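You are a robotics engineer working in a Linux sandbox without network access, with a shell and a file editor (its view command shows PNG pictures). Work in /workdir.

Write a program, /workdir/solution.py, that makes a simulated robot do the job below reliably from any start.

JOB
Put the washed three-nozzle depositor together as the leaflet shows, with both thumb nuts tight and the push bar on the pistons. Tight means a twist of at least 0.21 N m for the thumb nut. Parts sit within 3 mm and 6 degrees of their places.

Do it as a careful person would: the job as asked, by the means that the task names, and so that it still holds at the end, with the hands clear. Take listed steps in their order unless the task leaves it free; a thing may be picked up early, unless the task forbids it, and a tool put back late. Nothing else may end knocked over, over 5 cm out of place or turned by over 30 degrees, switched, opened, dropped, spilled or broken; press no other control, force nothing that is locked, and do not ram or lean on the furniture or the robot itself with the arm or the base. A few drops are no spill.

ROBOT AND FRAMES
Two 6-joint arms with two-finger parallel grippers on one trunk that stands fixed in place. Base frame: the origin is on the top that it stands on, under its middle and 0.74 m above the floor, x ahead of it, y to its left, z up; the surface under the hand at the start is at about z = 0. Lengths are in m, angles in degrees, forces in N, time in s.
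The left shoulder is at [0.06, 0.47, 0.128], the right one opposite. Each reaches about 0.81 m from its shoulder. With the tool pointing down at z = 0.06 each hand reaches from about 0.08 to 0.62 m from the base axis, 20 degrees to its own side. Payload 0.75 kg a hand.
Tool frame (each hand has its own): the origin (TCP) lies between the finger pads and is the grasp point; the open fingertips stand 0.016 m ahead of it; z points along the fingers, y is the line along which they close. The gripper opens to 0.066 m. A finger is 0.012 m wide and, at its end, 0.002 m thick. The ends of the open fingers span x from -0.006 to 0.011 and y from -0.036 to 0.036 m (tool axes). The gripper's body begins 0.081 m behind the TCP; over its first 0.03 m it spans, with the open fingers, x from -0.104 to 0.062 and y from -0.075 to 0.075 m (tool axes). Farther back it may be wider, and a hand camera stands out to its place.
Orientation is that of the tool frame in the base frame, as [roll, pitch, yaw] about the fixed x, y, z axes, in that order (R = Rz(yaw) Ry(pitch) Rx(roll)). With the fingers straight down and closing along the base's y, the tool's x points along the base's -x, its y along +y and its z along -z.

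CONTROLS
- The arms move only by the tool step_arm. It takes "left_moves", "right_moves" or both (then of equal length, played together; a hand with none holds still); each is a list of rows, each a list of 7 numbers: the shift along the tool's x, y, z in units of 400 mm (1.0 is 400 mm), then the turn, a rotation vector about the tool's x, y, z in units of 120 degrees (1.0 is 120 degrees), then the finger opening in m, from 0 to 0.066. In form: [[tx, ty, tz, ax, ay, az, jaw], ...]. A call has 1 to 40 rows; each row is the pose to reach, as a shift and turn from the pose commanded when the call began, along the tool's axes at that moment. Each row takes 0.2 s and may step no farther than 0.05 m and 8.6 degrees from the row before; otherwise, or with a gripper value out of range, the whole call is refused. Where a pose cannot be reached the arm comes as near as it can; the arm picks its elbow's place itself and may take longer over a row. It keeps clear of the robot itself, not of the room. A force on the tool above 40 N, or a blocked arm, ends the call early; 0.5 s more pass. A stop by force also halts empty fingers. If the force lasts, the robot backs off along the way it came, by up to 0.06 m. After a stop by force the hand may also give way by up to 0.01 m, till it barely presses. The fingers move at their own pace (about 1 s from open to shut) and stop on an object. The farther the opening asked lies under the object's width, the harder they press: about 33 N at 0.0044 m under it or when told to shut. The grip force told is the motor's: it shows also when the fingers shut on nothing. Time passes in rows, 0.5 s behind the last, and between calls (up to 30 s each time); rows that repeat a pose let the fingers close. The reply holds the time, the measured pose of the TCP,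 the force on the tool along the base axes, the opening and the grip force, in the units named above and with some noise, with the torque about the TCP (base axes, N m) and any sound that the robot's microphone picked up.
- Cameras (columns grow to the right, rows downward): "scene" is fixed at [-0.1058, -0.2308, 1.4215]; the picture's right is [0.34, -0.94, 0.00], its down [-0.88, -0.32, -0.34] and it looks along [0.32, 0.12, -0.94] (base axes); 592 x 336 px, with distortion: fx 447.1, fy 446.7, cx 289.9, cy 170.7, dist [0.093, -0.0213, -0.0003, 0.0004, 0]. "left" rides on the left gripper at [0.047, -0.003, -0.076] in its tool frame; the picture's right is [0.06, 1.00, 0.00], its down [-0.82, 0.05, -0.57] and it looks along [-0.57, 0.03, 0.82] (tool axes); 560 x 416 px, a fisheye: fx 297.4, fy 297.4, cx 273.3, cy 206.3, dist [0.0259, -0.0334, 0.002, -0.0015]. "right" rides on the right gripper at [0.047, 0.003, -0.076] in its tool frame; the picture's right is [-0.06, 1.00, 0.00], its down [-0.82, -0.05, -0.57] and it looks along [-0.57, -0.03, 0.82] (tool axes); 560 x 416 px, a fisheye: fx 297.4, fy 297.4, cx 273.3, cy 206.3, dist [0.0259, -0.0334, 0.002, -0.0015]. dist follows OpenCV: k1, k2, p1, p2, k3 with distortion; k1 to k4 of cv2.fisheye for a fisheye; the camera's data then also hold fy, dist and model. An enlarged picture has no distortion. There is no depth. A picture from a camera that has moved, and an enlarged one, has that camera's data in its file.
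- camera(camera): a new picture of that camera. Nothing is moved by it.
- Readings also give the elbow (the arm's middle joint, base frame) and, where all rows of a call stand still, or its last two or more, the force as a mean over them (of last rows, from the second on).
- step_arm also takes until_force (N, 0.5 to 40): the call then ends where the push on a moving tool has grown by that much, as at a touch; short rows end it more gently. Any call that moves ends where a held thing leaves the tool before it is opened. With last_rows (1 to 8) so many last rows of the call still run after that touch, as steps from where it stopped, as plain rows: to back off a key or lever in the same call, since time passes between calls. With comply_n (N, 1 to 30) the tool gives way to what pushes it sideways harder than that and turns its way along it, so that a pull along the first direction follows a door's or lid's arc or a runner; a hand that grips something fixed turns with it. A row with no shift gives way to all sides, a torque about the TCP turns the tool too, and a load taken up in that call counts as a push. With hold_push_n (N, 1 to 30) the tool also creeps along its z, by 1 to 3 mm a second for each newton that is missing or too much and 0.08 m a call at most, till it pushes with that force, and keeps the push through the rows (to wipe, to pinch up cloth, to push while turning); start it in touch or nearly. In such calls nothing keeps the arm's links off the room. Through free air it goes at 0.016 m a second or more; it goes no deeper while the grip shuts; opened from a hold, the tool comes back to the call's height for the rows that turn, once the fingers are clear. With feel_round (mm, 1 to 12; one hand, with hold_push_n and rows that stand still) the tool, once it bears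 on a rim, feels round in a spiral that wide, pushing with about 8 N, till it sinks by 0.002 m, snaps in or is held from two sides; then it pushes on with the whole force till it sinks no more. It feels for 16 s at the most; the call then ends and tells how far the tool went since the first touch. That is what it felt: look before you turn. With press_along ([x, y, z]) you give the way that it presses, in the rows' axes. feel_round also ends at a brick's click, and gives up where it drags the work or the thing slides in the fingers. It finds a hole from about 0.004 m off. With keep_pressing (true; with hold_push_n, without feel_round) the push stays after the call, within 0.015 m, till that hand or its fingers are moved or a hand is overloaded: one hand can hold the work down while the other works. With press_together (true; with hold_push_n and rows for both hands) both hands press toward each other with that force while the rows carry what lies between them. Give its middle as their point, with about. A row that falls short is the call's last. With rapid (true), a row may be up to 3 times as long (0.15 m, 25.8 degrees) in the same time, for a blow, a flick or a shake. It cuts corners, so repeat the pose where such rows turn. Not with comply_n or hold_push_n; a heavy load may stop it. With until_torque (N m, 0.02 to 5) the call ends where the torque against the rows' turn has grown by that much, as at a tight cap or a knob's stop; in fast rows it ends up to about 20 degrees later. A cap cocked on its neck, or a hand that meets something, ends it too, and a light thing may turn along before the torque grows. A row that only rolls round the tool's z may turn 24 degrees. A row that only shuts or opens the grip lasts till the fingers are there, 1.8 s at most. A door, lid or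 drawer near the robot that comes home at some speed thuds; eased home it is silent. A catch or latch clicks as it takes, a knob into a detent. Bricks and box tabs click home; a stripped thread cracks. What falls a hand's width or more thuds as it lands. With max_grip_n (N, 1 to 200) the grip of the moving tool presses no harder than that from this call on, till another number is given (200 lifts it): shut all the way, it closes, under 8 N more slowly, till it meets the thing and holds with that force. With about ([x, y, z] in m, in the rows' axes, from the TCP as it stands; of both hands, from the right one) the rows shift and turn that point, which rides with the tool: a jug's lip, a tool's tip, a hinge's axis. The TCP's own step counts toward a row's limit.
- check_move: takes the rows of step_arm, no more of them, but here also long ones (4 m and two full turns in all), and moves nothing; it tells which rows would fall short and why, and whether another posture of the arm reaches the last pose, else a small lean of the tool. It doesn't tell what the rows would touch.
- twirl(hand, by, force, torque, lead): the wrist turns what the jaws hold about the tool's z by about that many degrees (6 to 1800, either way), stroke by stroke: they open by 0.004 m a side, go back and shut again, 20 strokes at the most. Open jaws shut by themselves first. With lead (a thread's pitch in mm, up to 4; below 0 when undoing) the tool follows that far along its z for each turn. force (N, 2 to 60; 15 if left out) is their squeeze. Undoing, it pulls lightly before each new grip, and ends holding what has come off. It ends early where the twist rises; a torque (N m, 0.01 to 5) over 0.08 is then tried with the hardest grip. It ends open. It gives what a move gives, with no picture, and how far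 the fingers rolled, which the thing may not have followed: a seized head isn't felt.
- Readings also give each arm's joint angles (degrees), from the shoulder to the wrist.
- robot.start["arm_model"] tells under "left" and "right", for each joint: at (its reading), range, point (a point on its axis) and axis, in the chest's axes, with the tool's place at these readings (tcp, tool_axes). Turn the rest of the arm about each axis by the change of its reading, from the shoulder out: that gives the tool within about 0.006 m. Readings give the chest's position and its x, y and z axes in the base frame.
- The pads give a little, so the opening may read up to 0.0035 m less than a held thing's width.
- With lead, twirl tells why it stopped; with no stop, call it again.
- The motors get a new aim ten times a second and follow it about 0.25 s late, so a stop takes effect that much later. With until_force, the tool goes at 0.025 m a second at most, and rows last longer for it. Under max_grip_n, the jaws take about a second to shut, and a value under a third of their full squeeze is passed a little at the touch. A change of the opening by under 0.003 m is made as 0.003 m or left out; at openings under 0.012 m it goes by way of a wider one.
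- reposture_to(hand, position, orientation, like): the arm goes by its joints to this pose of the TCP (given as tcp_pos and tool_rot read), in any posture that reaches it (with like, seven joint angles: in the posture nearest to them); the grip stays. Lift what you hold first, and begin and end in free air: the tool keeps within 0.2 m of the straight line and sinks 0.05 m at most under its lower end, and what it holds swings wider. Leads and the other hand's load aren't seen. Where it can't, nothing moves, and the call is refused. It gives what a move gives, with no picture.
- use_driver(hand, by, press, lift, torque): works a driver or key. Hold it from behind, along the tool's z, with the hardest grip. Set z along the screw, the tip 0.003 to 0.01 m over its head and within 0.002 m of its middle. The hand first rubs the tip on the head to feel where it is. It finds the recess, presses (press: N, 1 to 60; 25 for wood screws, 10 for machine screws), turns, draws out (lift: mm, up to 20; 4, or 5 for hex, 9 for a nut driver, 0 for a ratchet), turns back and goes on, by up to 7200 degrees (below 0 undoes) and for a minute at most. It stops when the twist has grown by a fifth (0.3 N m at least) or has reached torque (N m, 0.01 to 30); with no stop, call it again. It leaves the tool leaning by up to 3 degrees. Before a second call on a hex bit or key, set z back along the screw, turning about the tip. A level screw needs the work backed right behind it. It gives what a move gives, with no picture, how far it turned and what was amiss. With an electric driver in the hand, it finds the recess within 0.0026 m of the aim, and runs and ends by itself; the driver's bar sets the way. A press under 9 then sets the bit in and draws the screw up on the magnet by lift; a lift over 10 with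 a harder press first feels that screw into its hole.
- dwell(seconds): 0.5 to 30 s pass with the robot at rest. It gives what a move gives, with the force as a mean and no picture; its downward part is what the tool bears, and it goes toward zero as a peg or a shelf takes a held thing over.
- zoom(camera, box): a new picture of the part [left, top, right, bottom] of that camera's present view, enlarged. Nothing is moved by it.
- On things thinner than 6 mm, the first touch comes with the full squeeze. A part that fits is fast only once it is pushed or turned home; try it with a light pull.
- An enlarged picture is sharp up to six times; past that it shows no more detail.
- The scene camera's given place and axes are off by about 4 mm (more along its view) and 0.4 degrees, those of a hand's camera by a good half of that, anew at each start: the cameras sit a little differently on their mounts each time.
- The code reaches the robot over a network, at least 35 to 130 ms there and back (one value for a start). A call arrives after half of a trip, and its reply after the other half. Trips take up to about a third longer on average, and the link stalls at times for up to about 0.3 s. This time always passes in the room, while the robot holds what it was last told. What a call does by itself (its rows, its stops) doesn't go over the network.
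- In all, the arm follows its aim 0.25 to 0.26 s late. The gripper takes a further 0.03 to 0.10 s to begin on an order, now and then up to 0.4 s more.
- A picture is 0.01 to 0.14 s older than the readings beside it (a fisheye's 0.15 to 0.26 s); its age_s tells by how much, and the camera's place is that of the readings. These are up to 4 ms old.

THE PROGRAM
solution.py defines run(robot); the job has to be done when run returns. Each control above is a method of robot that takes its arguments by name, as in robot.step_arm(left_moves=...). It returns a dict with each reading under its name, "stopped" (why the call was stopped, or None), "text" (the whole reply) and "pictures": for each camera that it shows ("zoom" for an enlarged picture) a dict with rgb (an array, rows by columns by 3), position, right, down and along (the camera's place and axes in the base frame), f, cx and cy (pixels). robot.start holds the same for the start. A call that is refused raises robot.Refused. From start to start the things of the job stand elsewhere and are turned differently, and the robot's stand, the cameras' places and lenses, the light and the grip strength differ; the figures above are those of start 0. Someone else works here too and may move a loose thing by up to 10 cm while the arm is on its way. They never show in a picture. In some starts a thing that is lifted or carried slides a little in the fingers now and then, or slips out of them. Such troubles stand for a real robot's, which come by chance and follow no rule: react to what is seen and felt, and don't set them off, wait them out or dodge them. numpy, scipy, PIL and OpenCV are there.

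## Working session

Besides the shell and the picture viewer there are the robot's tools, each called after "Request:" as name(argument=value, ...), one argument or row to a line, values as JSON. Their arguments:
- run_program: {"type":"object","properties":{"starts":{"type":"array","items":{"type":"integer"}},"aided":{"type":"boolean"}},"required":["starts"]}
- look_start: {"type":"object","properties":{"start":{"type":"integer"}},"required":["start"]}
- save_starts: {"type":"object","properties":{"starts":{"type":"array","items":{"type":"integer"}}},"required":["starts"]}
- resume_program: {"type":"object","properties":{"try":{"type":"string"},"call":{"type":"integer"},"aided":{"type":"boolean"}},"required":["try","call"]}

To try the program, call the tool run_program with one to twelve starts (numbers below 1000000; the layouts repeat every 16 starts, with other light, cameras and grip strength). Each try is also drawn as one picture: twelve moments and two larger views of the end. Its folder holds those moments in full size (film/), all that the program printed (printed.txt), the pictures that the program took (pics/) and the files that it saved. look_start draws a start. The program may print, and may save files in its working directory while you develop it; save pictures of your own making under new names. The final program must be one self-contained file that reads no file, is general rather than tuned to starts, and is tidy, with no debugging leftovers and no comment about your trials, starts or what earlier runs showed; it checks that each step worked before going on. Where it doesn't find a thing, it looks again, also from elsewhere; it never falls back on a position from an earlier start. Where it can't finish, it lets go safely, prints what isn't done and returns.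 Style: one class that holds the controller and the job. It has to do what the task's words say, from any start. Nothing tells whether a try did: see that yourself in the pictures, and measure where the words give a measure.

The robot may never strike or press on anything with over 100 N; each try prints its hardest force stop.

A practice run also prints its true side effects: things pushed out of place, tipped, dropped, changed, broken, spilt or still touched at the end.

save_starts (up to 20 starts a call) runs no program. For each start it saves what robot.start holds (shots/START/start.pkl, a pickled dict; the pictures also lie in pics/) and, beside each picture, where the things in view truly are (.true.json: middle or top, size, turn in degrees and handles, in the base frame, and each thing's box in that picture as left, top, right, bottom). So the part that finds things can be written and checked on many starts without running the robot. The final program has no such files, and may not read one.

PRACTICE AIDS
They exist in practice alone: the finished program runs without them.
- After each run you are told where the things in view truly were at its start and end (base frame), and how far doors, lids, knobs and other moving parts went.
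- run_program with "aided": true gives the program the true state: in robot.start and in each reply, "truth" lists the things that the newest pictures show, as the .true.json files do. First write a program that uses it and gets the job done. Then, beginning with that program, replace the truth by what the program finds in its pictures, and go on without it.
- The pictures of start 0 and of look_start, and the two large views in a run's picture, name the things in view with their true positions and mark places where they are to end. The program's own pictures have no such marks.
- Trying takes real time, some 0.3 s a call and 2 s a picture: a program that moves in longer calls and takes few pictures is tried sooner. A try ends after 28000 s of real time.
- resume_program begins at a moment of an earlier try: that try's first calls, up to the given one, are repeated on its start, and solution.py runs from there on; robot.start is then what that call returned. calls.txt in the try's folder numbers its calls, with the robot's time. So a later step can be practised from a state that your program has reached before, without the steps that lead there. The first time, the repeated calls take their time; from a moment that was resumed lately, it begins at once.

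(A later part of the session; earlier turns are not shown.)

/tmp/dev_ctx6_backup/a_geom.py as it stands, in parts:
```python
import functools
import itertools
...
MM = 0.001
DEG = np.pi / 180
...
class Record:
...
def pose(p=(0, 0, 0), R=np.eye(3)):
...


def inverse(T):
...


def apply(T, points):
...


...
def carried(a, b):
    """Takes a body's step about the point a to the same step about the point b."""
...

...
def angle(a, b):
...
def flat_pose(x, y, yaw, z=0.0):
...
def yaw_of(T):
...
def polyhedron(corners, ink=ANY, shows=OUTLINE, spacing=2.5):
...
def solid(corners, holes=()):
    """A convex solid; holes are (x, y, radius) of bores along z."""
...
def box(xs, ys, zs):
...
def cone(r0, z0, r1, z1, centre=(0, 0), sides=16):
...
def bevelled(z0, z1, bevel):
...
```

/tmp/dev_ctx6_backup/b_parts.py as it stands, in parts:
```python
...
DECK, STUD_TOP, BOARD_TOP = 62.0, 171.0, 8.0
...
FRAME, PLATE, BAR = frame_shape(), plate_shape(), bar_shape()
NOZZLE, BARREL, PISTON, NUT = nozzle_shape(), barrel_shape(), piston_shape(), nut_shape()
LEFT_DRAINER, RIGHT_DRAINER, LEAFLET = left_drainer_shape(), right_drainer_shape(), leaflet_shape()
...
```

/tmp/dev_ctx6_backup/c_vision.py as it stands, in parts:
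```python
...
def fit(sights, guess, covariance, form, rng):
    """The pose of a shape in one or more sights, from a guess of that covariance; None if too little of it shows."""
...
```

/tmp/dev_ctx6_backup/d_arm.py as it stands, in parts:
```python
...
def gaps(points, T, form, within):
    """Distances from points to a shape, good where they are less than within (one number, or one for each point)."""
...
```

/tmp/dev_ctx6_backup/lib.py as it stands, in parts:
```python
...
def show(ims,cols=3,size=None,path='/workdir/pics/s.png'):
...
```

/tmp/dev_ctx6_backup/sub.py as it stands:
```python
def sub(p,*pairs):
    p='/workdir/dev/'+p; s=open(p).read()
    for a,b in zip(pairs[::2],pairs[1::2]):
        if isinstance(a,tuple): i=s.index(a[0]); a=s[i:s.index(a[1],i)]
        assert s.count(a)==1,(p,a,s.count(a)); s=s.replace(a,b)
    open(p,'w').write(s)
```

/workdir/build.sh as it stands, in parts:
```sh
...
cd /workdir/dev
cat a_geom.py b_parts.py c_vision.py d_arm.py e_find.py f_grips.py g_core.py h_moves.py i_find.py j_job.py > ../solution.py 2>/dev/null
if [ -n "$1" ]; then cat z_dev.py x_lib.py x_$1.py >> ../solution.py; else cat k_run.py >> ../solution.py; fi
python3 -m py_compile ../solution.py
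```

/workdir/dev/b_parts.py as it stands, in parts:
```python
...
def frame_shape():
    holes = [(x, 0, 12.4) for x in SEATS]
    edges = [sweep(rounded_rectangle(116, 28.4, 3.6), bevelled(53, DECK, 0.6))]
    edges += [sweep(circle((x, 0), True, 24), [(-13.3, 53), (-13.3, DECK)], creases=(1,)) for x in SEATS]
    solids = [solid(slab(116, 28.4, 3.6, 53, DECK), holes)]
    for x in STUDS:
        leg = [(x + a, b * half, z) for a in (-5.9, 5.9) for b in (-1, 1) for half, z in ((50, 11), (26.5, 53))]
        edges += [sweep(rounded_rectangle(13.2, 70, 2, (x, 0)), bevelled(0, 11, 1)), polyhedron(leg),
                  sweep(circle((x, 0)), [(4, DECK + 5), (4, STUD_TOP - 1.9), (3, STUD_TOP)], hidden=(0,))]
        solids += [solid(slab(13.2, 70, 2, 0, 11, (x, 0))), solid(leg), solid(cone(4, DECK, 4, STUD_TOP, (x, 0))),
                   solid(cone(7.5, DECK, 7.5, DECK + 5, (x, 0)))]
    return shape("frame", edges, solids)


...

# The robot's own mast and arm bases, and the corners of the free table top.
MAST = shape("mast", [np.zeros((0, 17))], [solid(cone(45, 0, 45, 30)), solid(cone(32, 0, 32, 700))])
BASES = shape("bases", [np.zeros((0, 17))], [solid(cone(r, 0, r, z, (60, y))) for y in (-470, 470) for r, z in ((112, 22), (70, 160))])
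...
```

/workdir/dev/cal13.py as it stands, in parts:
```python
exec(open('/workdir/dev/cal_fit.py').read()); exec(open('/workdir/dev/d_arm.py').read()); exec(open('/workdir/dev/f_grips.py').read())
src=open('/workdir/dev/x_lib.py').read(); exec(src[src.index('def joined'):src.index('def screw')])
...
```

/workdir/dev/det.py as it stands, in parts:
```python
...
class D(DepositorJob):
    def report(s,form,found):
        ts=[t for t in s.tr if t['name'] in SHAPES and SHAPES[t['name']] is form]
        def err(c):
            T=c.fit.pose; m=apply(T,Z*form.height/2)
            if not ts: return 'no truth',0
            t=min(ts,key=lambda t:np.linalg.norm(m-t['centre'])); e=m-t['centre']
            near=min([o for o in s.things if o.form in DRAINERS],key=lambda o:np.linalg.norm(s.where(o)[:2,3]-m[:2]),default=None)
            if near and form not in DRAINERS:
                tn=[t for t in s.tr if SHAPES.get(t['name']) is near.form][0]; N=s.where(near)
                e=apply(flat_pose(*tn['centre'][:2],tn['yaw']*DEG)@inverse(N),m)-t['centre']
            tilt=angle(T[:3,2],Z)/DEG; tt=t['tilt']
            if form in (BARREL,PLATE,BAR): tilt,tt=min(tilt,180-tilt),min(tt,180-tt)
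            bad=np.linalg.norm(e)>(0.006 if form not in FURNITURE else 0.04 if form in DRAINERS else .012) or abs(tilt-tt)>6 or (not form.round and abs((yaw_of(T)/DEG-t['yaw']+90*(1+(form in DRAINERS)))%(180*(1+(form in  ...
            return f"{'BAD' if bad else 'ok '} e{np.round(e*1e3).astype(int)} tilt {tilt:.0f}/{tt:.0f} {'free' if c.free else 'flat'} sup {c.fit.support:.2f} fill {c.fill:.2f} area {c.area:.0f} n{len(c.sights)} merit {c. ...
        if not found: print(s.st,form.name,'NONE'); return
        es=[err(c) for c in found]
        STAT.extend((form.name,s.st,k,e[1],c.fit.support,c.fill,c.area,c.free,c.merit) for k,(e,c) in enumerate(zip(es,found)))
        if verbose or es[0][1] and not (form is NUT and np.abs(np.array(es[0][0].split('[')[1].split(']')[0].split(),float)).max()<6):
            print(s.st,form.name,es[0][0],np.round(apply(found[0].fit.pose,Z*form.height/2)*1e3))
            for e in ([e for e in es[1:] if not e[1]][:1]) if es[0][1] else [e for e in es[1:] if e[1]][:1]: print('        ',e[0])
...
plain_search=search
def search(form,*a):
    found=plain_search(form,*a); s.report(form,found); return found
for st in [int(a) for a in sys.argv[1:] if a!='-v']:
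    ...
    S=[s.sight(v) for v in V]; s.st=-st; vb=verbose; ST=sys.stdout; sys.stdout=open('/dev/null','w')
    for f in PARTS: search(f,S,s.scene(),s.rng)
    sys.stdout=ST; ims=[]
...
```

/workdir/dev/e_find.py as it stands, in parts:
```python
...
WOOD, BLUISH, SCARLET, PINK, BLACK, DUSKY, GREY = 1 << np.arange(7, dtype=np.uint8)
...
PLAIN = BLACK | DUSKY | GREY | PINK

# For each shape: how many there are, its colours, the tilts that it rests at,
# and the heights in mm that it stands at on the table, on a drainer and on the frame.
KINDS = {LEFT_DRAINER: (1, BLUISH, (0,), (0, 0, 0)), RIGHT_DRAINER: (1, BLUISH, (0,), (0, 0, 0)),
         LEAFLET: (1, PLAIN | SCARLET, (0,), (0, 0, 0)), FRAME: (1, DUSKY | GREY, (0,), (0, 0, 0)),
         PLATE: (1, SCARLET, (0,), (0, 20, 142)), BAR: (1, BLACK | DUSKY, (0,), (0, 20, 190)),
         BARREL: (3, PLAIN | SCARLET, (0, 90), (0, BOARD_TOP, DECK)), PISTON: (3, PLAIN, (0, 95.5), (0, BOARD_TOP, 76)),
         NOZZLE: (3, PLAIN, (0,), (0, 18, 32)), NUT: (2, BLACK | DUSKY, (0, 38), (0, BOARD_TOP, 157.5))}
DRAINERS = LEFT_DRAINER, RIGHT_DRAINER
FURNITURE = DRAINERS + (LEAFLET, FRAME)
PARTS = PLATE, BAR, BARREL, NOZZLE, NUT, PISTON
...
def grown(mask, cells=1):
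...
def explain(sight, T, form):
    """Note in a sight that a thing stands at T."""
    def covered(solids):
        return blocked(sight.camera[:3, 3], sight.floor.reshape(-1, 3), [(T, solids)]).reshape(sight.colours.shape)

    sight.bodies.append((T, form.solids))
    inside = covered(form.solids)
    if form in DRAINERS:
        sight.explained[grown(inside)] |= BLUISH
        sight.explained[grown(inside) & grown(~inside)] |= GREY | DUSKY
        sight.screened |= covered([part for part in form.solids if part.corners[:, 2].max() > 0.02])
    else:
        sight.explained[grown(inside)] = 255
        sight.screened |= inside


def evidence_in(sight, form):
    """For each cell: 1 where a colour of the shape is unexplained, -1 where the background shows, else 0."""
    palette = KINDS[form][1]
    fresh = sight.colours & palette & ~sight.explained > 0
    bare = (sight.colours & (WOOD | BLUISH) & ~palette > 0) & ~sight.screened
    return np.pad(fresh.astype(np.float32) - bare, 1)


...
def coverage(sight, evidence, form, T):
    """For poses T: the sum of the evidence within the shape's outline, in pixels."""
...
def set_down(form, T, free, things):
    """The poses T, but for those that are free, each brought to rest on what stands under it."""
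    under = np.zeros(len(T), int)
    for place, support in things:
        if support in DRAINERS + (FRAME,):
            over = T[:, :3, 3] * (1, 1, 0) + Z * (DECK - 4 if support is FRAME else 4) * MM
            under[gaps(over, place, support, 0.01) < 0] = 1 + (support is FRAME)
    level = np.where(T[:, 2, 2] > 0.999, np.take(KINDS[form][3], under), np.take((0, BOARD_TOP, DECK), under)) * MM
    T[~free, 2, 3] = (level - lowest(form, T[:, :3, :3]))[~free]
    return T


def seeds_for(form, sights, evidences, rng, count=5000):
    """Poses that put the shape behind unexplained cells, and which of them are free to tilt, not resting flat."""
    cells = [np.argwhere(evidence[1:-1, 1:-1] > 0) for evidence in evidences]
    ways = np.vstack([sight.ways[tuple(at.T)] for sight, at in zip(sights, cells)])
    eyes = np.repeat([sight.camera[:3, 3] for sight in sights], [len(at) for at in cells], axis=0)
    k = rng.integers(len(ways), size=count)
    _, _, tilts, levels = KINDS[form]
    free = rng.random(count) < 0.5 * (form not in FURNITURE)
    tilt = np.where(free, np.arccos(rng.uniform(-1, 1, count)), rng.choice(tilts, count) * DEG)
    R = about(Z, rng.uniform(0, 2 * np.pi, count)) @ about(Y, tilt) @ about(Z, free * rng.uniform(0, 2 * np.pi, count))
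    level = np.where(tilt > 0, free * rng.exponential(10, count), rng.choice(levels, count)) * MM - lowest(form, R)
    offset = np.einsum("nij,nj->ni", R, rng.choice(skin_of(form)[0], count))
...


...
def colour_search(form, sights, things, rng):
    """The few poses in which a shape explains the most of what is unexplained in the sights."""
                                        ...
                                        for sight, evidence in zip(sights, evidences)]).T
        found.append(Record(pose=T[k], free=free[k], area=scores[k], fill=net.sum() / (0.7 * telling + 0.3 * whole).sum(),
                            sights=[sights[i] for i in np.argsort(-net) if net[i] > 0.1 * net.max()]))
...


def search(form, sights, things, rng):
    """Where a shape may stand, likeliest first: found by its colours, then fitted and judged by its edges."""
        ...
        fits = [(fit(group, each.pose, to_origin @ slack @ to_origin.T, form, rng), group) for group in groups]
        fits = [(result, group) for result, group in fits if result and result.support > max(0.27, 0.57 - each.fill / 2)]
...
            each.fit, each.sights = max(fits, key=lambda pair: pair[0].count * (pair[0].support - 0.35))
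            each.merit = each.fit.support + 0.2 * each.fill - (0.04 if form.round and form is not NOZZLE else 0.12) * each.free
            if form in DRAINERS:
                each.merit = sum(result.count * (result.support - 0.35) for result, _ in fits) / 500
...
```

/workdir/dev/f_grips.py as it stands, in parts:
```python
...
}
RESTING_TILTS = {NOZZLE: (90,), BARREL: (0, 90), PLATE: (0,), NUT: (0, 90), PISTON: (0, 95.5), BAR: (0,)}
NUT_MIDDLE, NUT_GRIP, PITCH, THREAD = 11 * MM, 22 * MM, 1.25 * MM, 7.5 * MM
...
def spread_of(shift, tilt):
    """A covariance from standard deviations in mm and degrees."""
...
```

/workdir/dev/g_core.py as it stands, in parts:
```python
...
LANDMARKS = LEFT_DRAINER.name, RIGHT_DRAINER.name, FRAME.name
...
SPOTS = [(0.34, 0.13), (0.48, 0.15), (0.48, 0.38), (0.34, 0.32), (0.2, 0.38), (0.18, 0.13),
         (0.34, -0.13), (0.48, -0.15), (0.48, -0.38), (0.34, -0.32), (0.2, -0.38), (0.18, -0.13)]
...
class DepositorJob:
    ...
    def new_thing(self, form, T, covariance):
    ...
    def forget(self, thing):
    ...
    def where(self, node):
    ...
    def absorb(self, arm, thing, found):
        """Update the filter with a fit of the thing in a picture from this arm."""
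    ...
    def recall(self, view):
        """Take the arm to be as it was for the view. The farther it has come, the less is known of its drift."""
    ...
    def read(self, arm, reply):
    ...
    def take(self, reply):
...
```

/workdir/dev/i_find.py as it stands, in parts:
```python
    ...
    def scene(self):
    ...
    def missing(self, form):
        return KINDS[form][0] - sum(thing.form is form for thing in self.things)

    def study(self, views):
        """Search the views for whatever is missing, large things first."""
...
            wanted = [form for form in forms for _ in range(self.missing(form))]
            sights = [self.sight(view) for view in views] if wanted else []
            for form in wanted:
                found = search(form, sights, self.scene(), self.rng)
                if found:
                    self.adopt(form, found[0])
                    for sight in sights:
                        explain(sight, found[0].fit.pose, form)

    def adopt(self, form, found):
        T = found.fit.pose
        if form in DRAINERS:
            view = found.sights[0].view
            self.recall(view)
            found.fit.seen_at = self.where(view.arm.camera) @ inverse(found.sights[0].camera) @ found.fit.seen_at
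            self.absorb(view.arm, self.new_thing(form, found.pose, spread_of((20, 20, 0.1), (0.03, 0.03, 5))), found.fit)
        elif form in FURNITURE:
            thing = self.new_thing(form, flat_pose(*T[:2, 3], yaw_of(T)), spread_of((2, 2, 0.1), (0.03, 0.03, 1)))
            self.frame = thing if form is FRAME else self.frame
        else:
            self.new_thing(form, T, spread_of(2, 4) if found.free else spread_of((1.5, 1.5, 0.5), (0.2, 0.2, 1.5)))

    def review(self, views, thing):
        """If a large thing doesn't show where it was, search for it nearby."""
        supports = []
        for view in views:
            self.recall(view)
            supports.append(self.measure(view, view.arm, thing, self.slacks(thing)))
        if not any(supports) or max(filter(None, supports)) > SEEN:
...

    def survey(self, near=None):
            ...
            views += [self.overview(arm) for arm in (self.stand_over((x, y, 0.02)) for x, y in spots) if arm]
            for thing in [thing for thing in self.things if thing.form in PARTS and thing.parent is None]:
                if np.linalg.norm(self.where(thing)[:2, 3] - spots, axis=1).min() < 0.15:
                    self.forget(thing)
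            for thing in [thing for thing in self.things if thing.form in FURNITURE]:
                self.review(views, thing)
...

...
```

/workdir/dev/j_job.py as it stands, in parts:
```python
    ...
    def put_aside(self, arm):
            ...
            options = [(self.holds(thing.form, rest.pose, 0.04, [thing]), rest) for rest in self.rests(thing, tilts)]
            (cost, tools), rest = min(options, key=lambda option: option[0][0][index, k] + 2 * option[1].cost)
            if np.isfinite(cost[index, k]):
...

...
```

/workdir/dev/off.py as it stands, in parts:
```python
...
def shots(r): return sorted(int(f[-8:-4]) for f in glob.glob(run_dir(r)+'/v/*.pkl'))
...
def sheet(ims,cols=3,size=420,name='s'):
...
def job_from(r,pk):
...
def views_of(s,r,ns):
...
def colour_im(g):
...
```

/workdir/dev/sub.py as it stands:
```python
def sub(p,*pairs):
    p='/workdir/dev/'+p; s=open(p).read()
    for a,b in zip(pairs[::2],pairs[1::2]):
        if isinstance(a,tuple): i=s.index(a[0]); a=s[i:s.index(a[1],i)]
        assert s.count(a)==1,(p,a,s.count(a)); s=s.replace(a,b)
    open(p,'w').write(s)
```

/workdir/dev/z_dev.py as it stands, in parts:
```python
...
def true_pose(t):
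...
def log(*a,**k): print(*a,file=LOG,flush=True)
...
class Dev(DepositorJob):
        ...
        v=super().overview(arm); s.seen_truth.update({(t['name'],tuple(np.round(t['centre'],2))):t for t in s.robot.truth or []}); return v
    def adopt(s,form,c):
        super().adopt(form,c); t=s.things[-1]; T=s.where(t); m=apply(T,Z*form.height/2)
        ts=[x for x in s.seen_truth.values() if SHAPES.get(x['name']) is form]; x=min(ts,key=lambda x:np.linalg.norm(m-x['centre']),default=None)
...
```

```bash
cd /workdir; cat > /tmp/e1.py <<'EOF'
exec(open('/workdir/dev/sub.py').read())
sub('b_parts.py',
"bevelled(53, DECK, 0.6))]","bevelled(53, DECK, 0.6), creases=(2,))]",
"bevelled(0, 11, 1)), polyhedron(leg)","bevelled(0, 11, 1), creases=(2,)), polyhedron(leg)",
"# The robot's own mast and arm bases,","# The robot's own mast, which leans back, its arms' bases,",
"[solid(cone(45, 0, 45, 30)), solid(cone(32, 0, 32, 700))]","[solid(cone(57, 0, 57, 70)), solid(box((-35, 35), (-35, 35), (0,)) + box((-330, 20), (-35, 35), (800,)))]")
sub('e_find.py',
"NOZZLE: (3, PLAIN, (0,), (0, 18, 32))","NOZZLE: (3, PLAIN, (0, 72), (0, 18, 32))",
"def seeds_for(",'''def borne(form, T, things):
    """Whether a shape at T has the table or a thing close enough to rest on."""
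    corners = apply(T, form.corners)
    return min([corners[:, 2].min()] + [gaps(corners, *thing, 0.02).min() for thing in things]) < 0.012


def seeds_for(''',
"""        if fits and len(each.sights) > 1 and each.fill > (0.3 if form is BARREL else 0.45):
""","""        if fits and len(each.sights) > 1 and each.fill > (0.3 if form is BARREL else 0.45) and borne(form, each.pose, things):
""",
"found.append(Record(pose=T[k],","found.append(Record(form=form, pose=T[k],")
sub('f_grips.py',"NOZZLE: (90,)","NOZZLE: (72,)")
sub('i_find.py',("    def study(","    def review("),
'''    def study(self, views):
        """Search the views for whatever is missing: large things first, and among the rest always the surest."""
        for forms in (DRAINERS, (LEAFLET, FRAME), PARTS, PARTS):
            sights, found = [self.sight(view) for view in views if any(map(self.missing, forms))], {}
            while sights:
                for form in forms:
                    if self.missing(form) and form not in found:
                        found[form] = search(form, sights, self.scene(), self.rng)[:1]
                if not any(found.values()):
                    break
                best = max(sum(found.values(), []), key=lambda each: each.merit)
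                self.adopt(best)
                for sight in sights:
                    explain(sight, best.fit.pose, best.form)
                found = {form: each for form, each in found.items()
                         if not each or gaps(apply(each[0].pose, form.corners), best.pose, best.form, 0.02).min() > 0.01}

    def adopt(self, found):
        form, T = found.form, found.fit.pose
        if form in DRAINERS:
            view = found.sights[0].view
            self.recall(view)
            found.fit.seen_at = self.where(view.arm.camera) @ inverse(found.sights[0].camera) @ found.fit.seen_at
            self.absorb(view.arm, self.new_thing(form, found.pose, spread_of((20, 20, 0.1), (0.03, 0.03, 5))), found.fit)
        elif form in FURNITURE:
            thing = self.new_thing(form, flat_pose(*T[:2, 3], yaw_of(T)), spread_of((2, 2, 0.1), (0.03, 0.03, 1)))
            self.frame = thing if form is FRAME else self.frame
        else:
            self.new_thing(form, T, spread_of(2, 4) if found.free else spread_of((1.5, 1.5, 0.5), (0.2, 0.2, 1.5)))

''')
sub('j_job.py',"+ 2 * option[1].cost)","+ 2 * option[1].cost - 3 * min(option[1].pose[0, 3], 0.2))")
sub('z_dev.py',"""    def adopt(s,form,c):
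        super().adopt(form,c);""","""    def adopt(s,c):
        super().adopt(c); form=c.form;""")
sub('det.py',"    found=plain_search(form,*a); s.report(form,found); return found","    return plain_search(form,*a)",
"    def report(s,form,found):","    def adopt(s,c): s.report(c.form,[c]); super().adopt(c)\n    def report(s,form,found):",
"search(f,S,s.scene(),s.rng)","s.report(f,search(f,S,s.scene(),s.rng))")
EOF
python3 /tmp/e1.py; for s in 2 3; do echo; echo seed $s; SEED=$s ./det.sh | cut -c1-140; done;  python3 dev/stat.py | tail -12; python3 - <<'EOF'
import re,glob,collections
D=collections.defaultdict(list)
for f in glob.glob('/workdir/runs/02[67]*/log.txt')+glob.glob('/workdir/runs/030*/log.txt'):
    L=open(f).read().split('\n')
    for i,l in enumerate(L):
        m=re.search(r'PICK (.*?) (left|right)',l)
        if m:
            v=[x for x in L[i+1:i+4] if x.startswith('  view')][:1]; ok=any('picked True' in x for x in L[i+1:i+5])
            s=v and re.findall(m.group(1)[:8]+r':([\d.]+)',v[0])
            if s and ok: D[m.group(1)].append(float(s[-1]))
for k,v in D.items(): print(k,sorted(v)[:8],len(v))
EOF
```

```text
seed 2
17 MISSING thumb nut
19 nozzle BAD e[  22 -648  -28] tilt 72/0 flat sup 0.40 fill 0.82 area 5696 n4 merit 0.56 [ 354. -411.   12.]
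19 MISSING piston
27 barrel drainer BAD e[19 27 -6] tilt 7/0 flat sup 0.71 fill 0.89 area 329642 n1 merit 0.86 [357. 336.  18.]
27 leaflet BAD e[77 91  0] tilt 0/0 flat sup 0.67 fill 0.71 area 121159 n4 merit 0.81 [654.  73. 133.]
27 nozzle BAD e[ 153 -650  -28] tilt 72/0 flat sup 0.49 fill 0.92 area 5363 n5 merit 0.67 [ 487. -406.   12.]
27 MISSING barrel
27 MISSING piston
31 piston BAD e[-3 70 55] tilt 13/95 free sup 0.28 fill 0.59 area 3540 n4 merit 0.36 [ 361. -390.   66.]
16 time 16 17 time 15 18 time 16 19 time 17 20 time 16 21 time 16 22 time 16 23 time 17 

seed 3
19 nozzle BAD e[  93 -599   -8] tilt 179/0 free sup 0.55 fill 0.90 area 6861 n5 merit 0.61 [ 423. -363.   32.]
19 MISSING piston
27 barrel drainer BAD e[19 27 -6] tilt 7/0 flat sup 0.71 fill 0.88 area 329909 n1 merit 0.86 [357. 336.  18.]
27 nozzle BAD e[ 152 -650  -28] tilt 72/0 flat sup 0.51 fill 0.92 area 5354 n5 merit 0.69 [ 486. -407.   12.]
27 thumb nut BAD e[72 32 30] tilt 14/0 free sup 0.34 fill 0.78 area 3685 n5 merit 0.45 [329. 247.  47.]
27 MISSING piston
29 piston BAD e[-16  -5  16] tilt 27/51 free sup 0.29 fill 0.61 area 3182 n4 merit 0.37 [ 488. -136.   68.]
30 piston BAD e[ 2  2 -8] tilt 0/0 flat sup 0.49 fill 0.56 area 3709 n3 merit 0.60 [ 447. -131.   66.]
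16 time 16 17 time 16 18 time 16 19 time 16 20 time 16 21 time 16 22 time 15 23 time 17 
thumb nut 
  chosen 27:0.45(0.34,0.78F) 25:0.55(0.39,0.78) 29:0.57(0.41,0.79) 28:0.58(0.40,0.92) 
  extra  27:0.81(0.65,0.80) 17:0.56(0.47,0.65F) 19:0.53(0.39,0.86F) 21:0.43(0.37,0.49F)
piston 
  chosen 29:0.37(0.29,0.61F) 27:0.39(0.31,0.61F) 18:0.42(0.30,0.60) 31:0.48(0.37,0.58) 
  extra  
push bar 
  chosen 16:0.64(0.47,0.85) 18:0.65(0.48,0.88) 22:0.66(0.49,0.84) 26:0.67(0.51,0.80) 
  extra  
barrel 
  chosen 29:0.47(0.36,0.55) 19:0.47(0.36,0.57) 19:0.51(0.38,0.64) 28:0.51(0.38,0.67) 
  extra  
frame [0.46, 0.6, 0.6, 0.61, 0.65, 0.65, 0.66, 0.67] 8
nozzle [0.44, 0.56, 0.58, 0.58, 0.63, 0.63, 0.65, 0.65] 28
barrel [0.24, 0.34, 0.38, 0.4, 0.41, 0.41, 0.48, 0.5] 26
clamp plate [0.25, 0.67, 0.8, 0.8, 0.8, 0.81, 0.82, 0.83] 92
thumb nut [0.48, 0.52, 0.54, 0.54, 0.66, 0.66, 0.7, 0.72] 14
piston [0.18, 0.4, 0.44, 0.61, 0.61, 0.66, 0.69, 0.7] 17
push bar [0.79, 0.8, 0.83] 3
```

```bash
cd /workdir; cat > /tmp/e1.py <<'EOF'
exec(open('/workdir/dev/sub.py').read())
sub('e_find.py',
"""            each.merit = each.fit.support + 0.2 * each.fill - (0.04 if form.round and form is not NOZZLE else 0.12) * each.free
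""","""            each.merit = each.fit.support + 0.2 * each.fill - (0.04 if form.round else 0.12) * each.free
            each.merit -= 0.3 * (form is NOZZLE and each.pose[2, 2] < 0.95)
""")
EOF
python3 /tmp/e1.py; ./build.sh survey; SEED=2 python3 dev/det.py -v 27 | cut -c1-130 | head -24 & SEED=2 python3 dev/det.py -v 17 | cut -c1-130 | grep -i "nut\|time" > /tmp/o; wait; cat /tmp/o; python3 -c "
import cv2,numpy as np
a=cv2.imread('pics/det27.png');b=cv2.imread('pics/det17.png');cv2.imwrite('pics/s.png',np.vstack([a[:900],b[:450]]))"
```

```text
27 barrel drainer BAD e[19 27 -6] tilt 7/0 flat sup 0.71 fill 0.89 area 329642 n1 merit 0.86 [357. 336.  18.]
27 piston drainer ok  e[-16  16   6] tilt 4/0 flat sup 0.86 fill 0.65 area 227260 n1 merit 0.58 [ 324. -234.   16.]
27 leaflet BAD e[77 91  0] tilt 0/0 flat sup 0.67 fill 0.71 area 121159 n4 merit 0.81 [654.  73. 133.]
27 frame ok  e[ 0 -1  0] tilt 0/0 flat sup 0.43 fill 0.81 area 121309 n4 merit 0.59 [228.  23.  86.]
27 clamp plate ok  e[0 0 0] tilt 0/0 flat sup 0.70 fill 0.99 area 75596 n4 merit 0.90 [ 270. -256.   24.]
27 thumb nut BAD e[ 1 -1  0] tilt 6/0 free sup 0.69 fill 0.81 area 3601 n4 merit 0.81 [258. 214.  17.]
27 push bar ok  e[ 0 -1  0] tilt 0/0 flat sup 0.57 fill 0.86 area 34409 n5 merit 0.75 [ 346. -255.   27.]
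27 thumb nut ok  e[ 0 -1 -1] tilt 0/0 flat sup 0.65 fill 0.74 area 2071 n3 merit 0.80 [257. 394.  16.]
27 nozzle ok  e[ 0 -2  0] tilt 0/0 flat sup 0.57 fill 0.84 area 6239 n4 merit 0.73 [324. 305.  40.]
27 nozzle ok  e[ 0 -1  0] tilt 0/0 flat sup 0.50 fill 0.83 area 4553 n3 merit 0.66 [319. 366.  40.]
27 nozzle BAD e[-2  1  0] tilt 9/0 free sup 0.56 fill 0.81 area 7973 n5 merit 0.68 [327. 246.  40.]
27 barrel ok  e[ 0 -1 -1] tilt 90/90 free sup 0.57 fill 0.80 area 15618 n3 merit 0.69 [371. 458.  18.]
27 time 16
27 MISSING barrel
27 MISSING piston
17 thumb nut ok  e[ 1 -1 -1] tilt 0/0 flat sup 0.57 fill 0.68 area 3828 n5 merit 0.71 [383. 341.  16.]
17 time 18
17 MISSING thumb nut
```

View /workdir/pics/s.png

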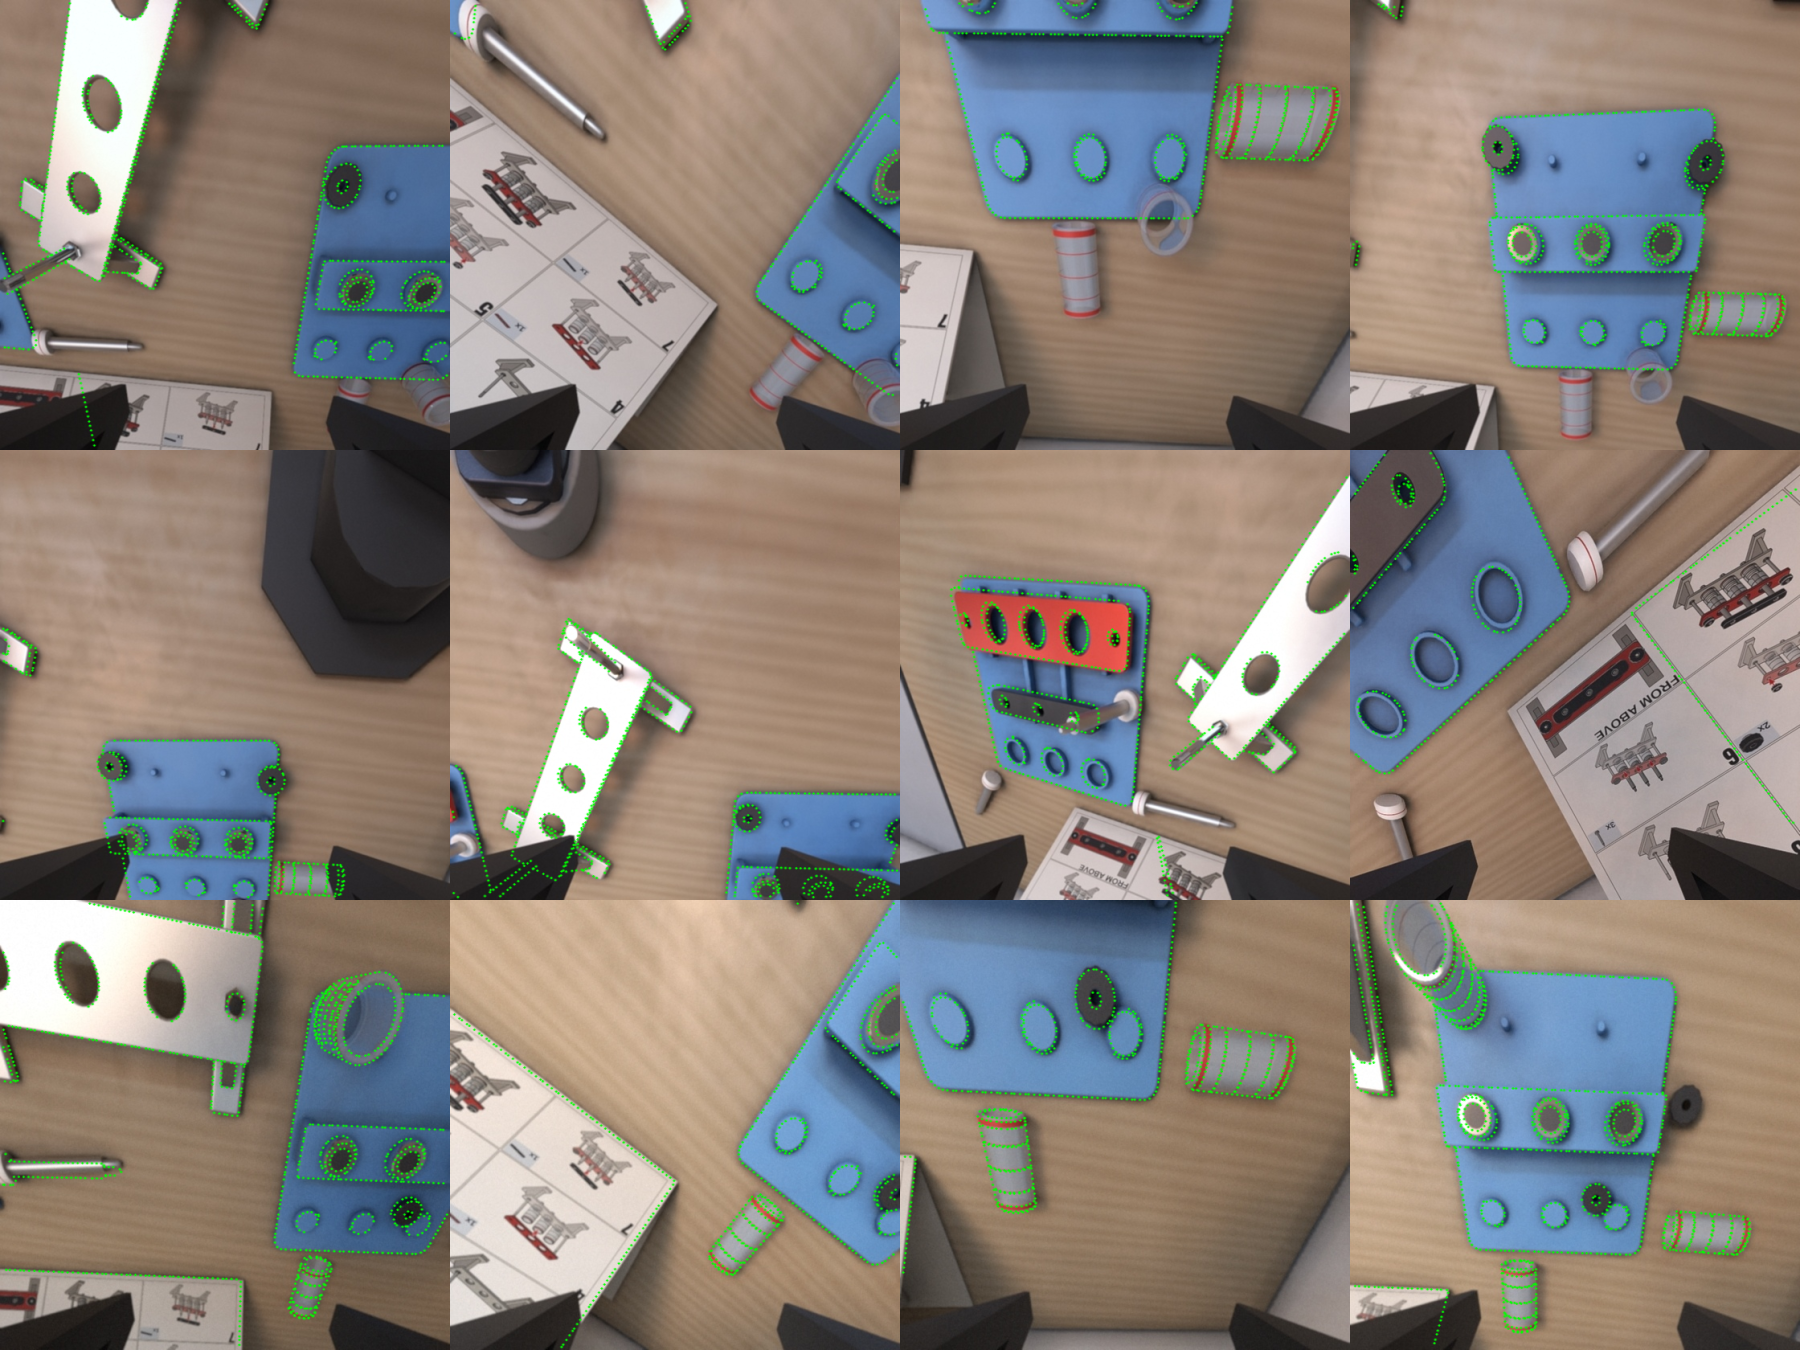

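```bash
cd /workdir; cat > /tmp/e1.py <<'EOF'
exec(open('/workdir/dev/sub.py').read())
sub('e_find.py',
"""            if form in DRAINERS:
                each.merit =""","""            if form is LEAFLET:
                each.merit *= each.area ** 2
            if form in DRAINERS:
                each.merit =""")
sub('i_find.py',
("            for thing in [thing for thing in self.things if thing.form in PARTS and thing.parent is None]:","            for thing in [thing for thing in self.things if thing.form in FURNITURE]"),
"""            for thing in [thing for thing in self.things if thing.form.name not in LANDMARKS and thing.parent is None]:
                if spots is SPOTS or thing.form in PARTS and np.linalg.norm(self.where(thing)[:2, 3] - spots[0]) < 0.15:
                    self.forget(thing)
""")
EOF
python3 /tmp/e1.py; for s in 2 3 4; do echo; echo seed $s; SEED=$s ./det.sh | cut -c1-140 | grep -v "nut BAD e\[[ -]*[0-3] [ -]*[0-3] "; done; cat > /tmp/t.py <<'EOF'
exec(open('/workdir/dev/off.py').read())
for ns,rad in (([154,158,162],.15),([n for n in shots('030_start9') if 150<n<201],1)):
  for seed in (0,1):
    s=job_from('030_start9','sb147'); V=views_of(s,'030_start9',ns); s.rng=np.random.default_rng(seed)
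    for t in list(s.things):
        if t.form in PARTS and t.parent is None and np.linalg.norm(s.where(t)[:2,3]-(.1,.125))<rad: s.forget(t)
    for v in V: s.seen_truth.update({(t['name'],tuple(np.round(t['centre'],2))):t for t in v.truth})
    log=lambda *a: print(*a) if 'nozzle' in a[0] else 0
    s.study(V); print([f.name for f in KINDS if s.missing(f)])
EOF
python3 /tmp/t.py
```

```text
seed 2
17 MISSING thumb nut
27 barrel drainer BAD e[19 27 -6] tilt 7/0 flat sup 0.71 fill 0.89 area 329642 n1 merit 0.86 [357. 336.  18.]
27 nozzle BAD e[-1  1  0] tilt 7/0 free sup 0.54 fill 0.83 area 8035 n5 merit 0.67 [327. 245.  40.]
31 piston BAD e[-3 70 55] tilt 13/95 free sup 0.28 fill 0.59 area 3540 n4 merit 0.36 [ 361. -390.   66.]
16 time 16 17 time 18 18 time 17 19 time 17 20 time 15 21 time 15 22 time 16 23 time 17 

seed 3
27 barrel drainer BAD e[19 27 -6] tilt 7/0 flat sup 0.71 fill 0.88 area 329909 n1 merit 0.86 [357. 336.  18.]
29 piston BAD e[-16  -5  16] tilt 27/51 free sup 0.29 fill 0.61 area 3182 n4 merit 0.37 [ 488. -136.   68.]
30 piston BAD e[ 2  2 -8] tilt 0/0 flat sup 0.49 fill 0.56 area 3709 n3 merit 0.60 [ 447. -131.   66.]
16 time 15 17 time 16 18 time 17 19 time 16 20 time 16 21 time 15 22 time 15 23 time 16 

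seed 4
17 MISSING thumb nut
27 barrel drainer BAD e[19 27 -6] tilt 7/0 flat sup 0.71 fill 0.88 area 330457 n1 merit 0.86 [357. 336.  18.]
30 piston BAD e[ 2  2 -8] tilt 0/0 flat sup 0.48 fill 0.56 area 3785 n4 merit 0.59 [ 447. -131.   66.]
31 piston BAD e[-5 72 60] tilt 14/95 free sup 0.28 fill 0.60 area 3602 n4 merit 0.36 [ 359. -388.   71.]
16 time 15 17 time 18 18 time 18 19 time 18 20 time 17 21 time 16 22 time 17 23 time 17 
  found nozzle [ 57 105  12] tilt 72 sup 0.63 fill 0.53 | off 1 tilt 72
[]
  found nozzle [ 57 105  12] tilt 72 sup 0.62 fill 0.53 | off 1 tilt 72
[]
  found nozzle [315 316  40] tilt 0 sup 0.65 fill 0.76 | off 5 tilt 0
  found nozzle [ 275 -243   40] tilt 0 sup 0.29 fill 0.58 | off 261 tilt 0
[]
  found nozzle [315 316  40] tilt 0 sup 0.66 fill 0.78 | off 5 tilt 0
  found nozzle [ 268 -244   36] tilt 27 sup 0.34 fill 0.60 | off 260 tilt 0
[]
```

```bash
cd /workdir; cat > /tmp/e1.py <<'EOF'
exec(open('/workdir/dev/sub.py').read())
sub('e_find.py',
("# For each shape: how many","DRAINERS = LEFT"),
'''# For each shape: how many there are, its colours, the tilts that it rests at, the heights in mm that it stands at
# on the table, on a drainer and on the frame, and the least share of its edges and of its colours that must show.
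Kind = collections.namedtuple("Kind", "count colours tilts levels support fill")
KINDS = {LEFT_DRAINER: Kind(1, BLUISH, (0,), (0, 0, 0), 0.3, 0.45),
         RIGHT_DRAINER: Kind(1, BLUISH, (0,), (0, 0, 0), 0.3, 0.45),
         LEAFLET: Kind(1, PLAIN | SCARLET, (0,), (0, 0, 0), 0.27, 0.45),
         FRAME: Kind(1, DUSKY | GREY, (0,), (0, 0, 0), 0.27, 0.45),
         PLATE: Kind(1, SCARLET, (0,), (0, 20, 142), 0.35, 0.45),
         BAR: Kind(1, BLACK | DUSKY, (0,), (0, 20, 190), 0.35, 0.45),
         BARREL: Kind(3, PLAIN | SCARLET, (0, 90), (0, BOARD_TOP, DECK), 0.31, 0.3),
         PISTON: Kind(3, PLAIN, (0, 95.5), (0, BOARD_TOP, 76), 0.3, 0.45),
         NOZZLE: Kind(3, PLAIN, (0, 72), (0, 18, 32), 0.42, 0.3),
         NUT: Kind(2, BLACK | DUSKY, (0, 38), (0, BOARD_TOP, 157.5), 0.38, 0.5)}
''',
"palette = KINDS[form][1]","palette = KINDS[form].colours",
"np.take(KINDS[form][3], under)","np.take(KINDS[form].levels, under)",
"_, _, tilts, levels = KINDS[form]","tilts, levels = KINDS[form].tilts, KINDS[form].levels",
"under[gaps(over, place, support, 0.01) < 0]","under[gaps(over, place, support, 0.01) < 0.007]",
"result.support > max(0.27, 0.57 - each.fill / 2)]","result.support > KINDS[form].support]",
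"each.fill > (0.3 if form is BARREL else 0.45) and","each.fill > KINDS[form].fill and",
"""        sight.explained[grown(inside)] = 255
""","""        sight.explained[grown(covered([solid(part.corners / MM) for part in form.solids]))] = 255
""")
sub('i_find.py',"KINDS[form][0] -","KINDS[form].count -")
sub('a_geom.py',"import functools","import collections\nimport functools")
EOF
python3 /tmp/e1.py; sed -n 166,175p dev/a_geom.py; ./build.sh survey; python3 /tmp/t.py; for s in 2 4; do echo; echo seed $s; SEED=$s ./det.sh | cut -c1-140 | grep -v "nut BAD e\[[ -]*[0-3] [ -]*[0-3] "; done; python3 dev/stat.py | grep -B2 "extra  [0-9]"
```

```text
def solid(corners, holes=()):
    """A convex solid; holes are (x, y, radius) of bores along z."""
    corners = np.asarray(corners, float) * MM
    planes = np.unique(ConvexHull(corners).equations.round(7), axis=0)
    centre = (corners.min(axis=0) + corners.max(axis=0)) / 2
    return Record(planes=planes, corners=corners, holes=np.reshape(holes, (-1, 3)) * MM,
                  centre=centre, radius=np.linalg.norm(corners - centre, axis=1).max())


  found nozzle [ 58 105  12] tilt 72 sup 0.61 fill 0.53 | off 1 tilt 72
[]
  found nozzle [ 57 105  12] tilt 72 sup 0.60 fill 0.53 | off 1 tilt 72
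[]
  found nozzle [315 316  40] tilt 0 sup 0.66 fill 0.79 | off 5 tilt 0
['piston', 'nozzle']
  found nozzle [315 316  40] tilt 0 sup 0.66 fill 0.78 | off 5 tilt 0
['nozzle']

seed 2
17 MISSING thumb nut
27 barrel drainer BAD e[19 27 -6] tilt 7/0 flat sup 0.71 fill 0.89 area 329642 n1 merit 0.86 [357. 336.  18.]
16 time 16 17 time 18 18 time 16 19 time 18 20 time 17 21 time 17 22 time 17 23 time 17 

seed 4
17 MISSING thumb nut
27 barrel drainer BAD e[19 27 -6] tilt 7/0 flat sup 0.71 fill 0.88 area 330457 n1 merit 0.86 [357. 336.  18.]
27 MISSING piston
16 time 16 17 time 17 18 time 17 19 time 17 20 time 17 21 time 17 22 time 16 23 time 18 
nozzle 
  chosen 27:0.65(0.49,0.82) 17:0.68(0.49,0.94) 19:0.69(0.51,0.89) 27:0.69(0.51,0.86) 
  extra  17:0.31(0.46,0.98F)
--
piston 
  chosen 18:0.44(0.32,0.60) 28:0.48(0.36,0.64) 17:0.48(0.35,0.67) 16:0.49(0.35,0.66) 
  extra  27:0.42(0.33,0.65F)
thumb nut 
  chosen 20:0.53(0.41,0.84F) 29:0.55(0.39,0.81) 25:0.55(0.40,0.78) 23:0.57(0.41,0.77) 
  extra  17:0.70(0.51,0.97)<string>:525: RuntimeWarning: divide by zero encountered in scalar divide
```

```bash
cd /workdir; cat > /tmp/t2.py <<'EOF'
exec(open('/workdir/dev/off.py').read())
ns=[n for n in shots('030_start9') if 150<n<201]
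s=job_from('030_start9','sb147'); V=views_of(s,'030_start9',ns)
for t in list(s.things):
    if t.form is NOZZLE and t.parent is None and s.where(t)[0,3]<.15: s.forget(t)
S=[s.sight(v) for v in V]
for e in colour_search(NOZZLE,S,s.scene(),s.rng):
    slack=spread_of(3, 10) if e.free else spread_of((3, 3, 0.5), (0.2, 0.2, 4)); to=carried(apply(e.pose,Z*.022),e.pose[:3,3])
    f=fit(e.sights[:5],e.pose,to@slack@to.T,NOZZLE,np.random.default_rng(1))
    print(np.round(apply(e.pose,Z*.022)*1e3),'tilt %.0f'%(angle(e.pose[:3,2],Z)/DEG),e.free,'area %.0f fill %.2f'%(e.area,e.fill),len(e.sights),f and '%.2f'%f.support)
T=true_pose([t for t in V[0].truth if 'nozzle' in t['name'] and t['centre'][0]<.1][0])
print([(g.view.n,int(coverage(g,np.pad(1+0*g.colours.astype('f'),1),NOZZLE,T[None])[0]),int(coverage(g,evidence_in(g,NOZZLE),NOZZLE,T[None])[0])) for g in S])
sheet([colour_im(g) for g in S],5,300)
EOF
python3 /tmp/t2.py
```

```text
[53. 93. 12.] tilt 72 False area 3520 fill 0.35 5 0.28
[50. 91. 12.] tilt 72 False area 3517 fill 0.35 5 0.26
[ 57. 106.  12.] tilt 72 False area 3412 fill 0.40 5 0.59
[ 58. 108.  12.] tilt 72 False area 3375 fill 0.38 5 0.50
[ 57. 103.  12.] tilt 72 False area 3286 fill 0.38 5 0.57
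[185.  31.  23.] tilt 146 True area 4176 fill 0.50 5 0.14
[189.  13.   9.] tilt 72 True area 4163 fill 0.46 7 0.13
[ 48. 103.  25.] tilt 172 True area 4151 fill 0.36 4 0.29
[183.  34.  22.] tilt 135 True area 3989 fill 0.49 5 0.17
[190.  33.  22.] tilt 133 True area 3955 fill 0.46 5 0.12
[(154, 2474, 732), (158, 2726, 450), (162, 2700, 401), (166, 0, 0), (169, 0, 0), (172, 0, 0), (175, 175, 2), (178, 0, 0), (181, 5011, 1487), (185, 0, 0), (188, 0, 0), (191, 0, 0), (194, 0, 0), (197, 0, 0), (200, 2484, 302)]
```

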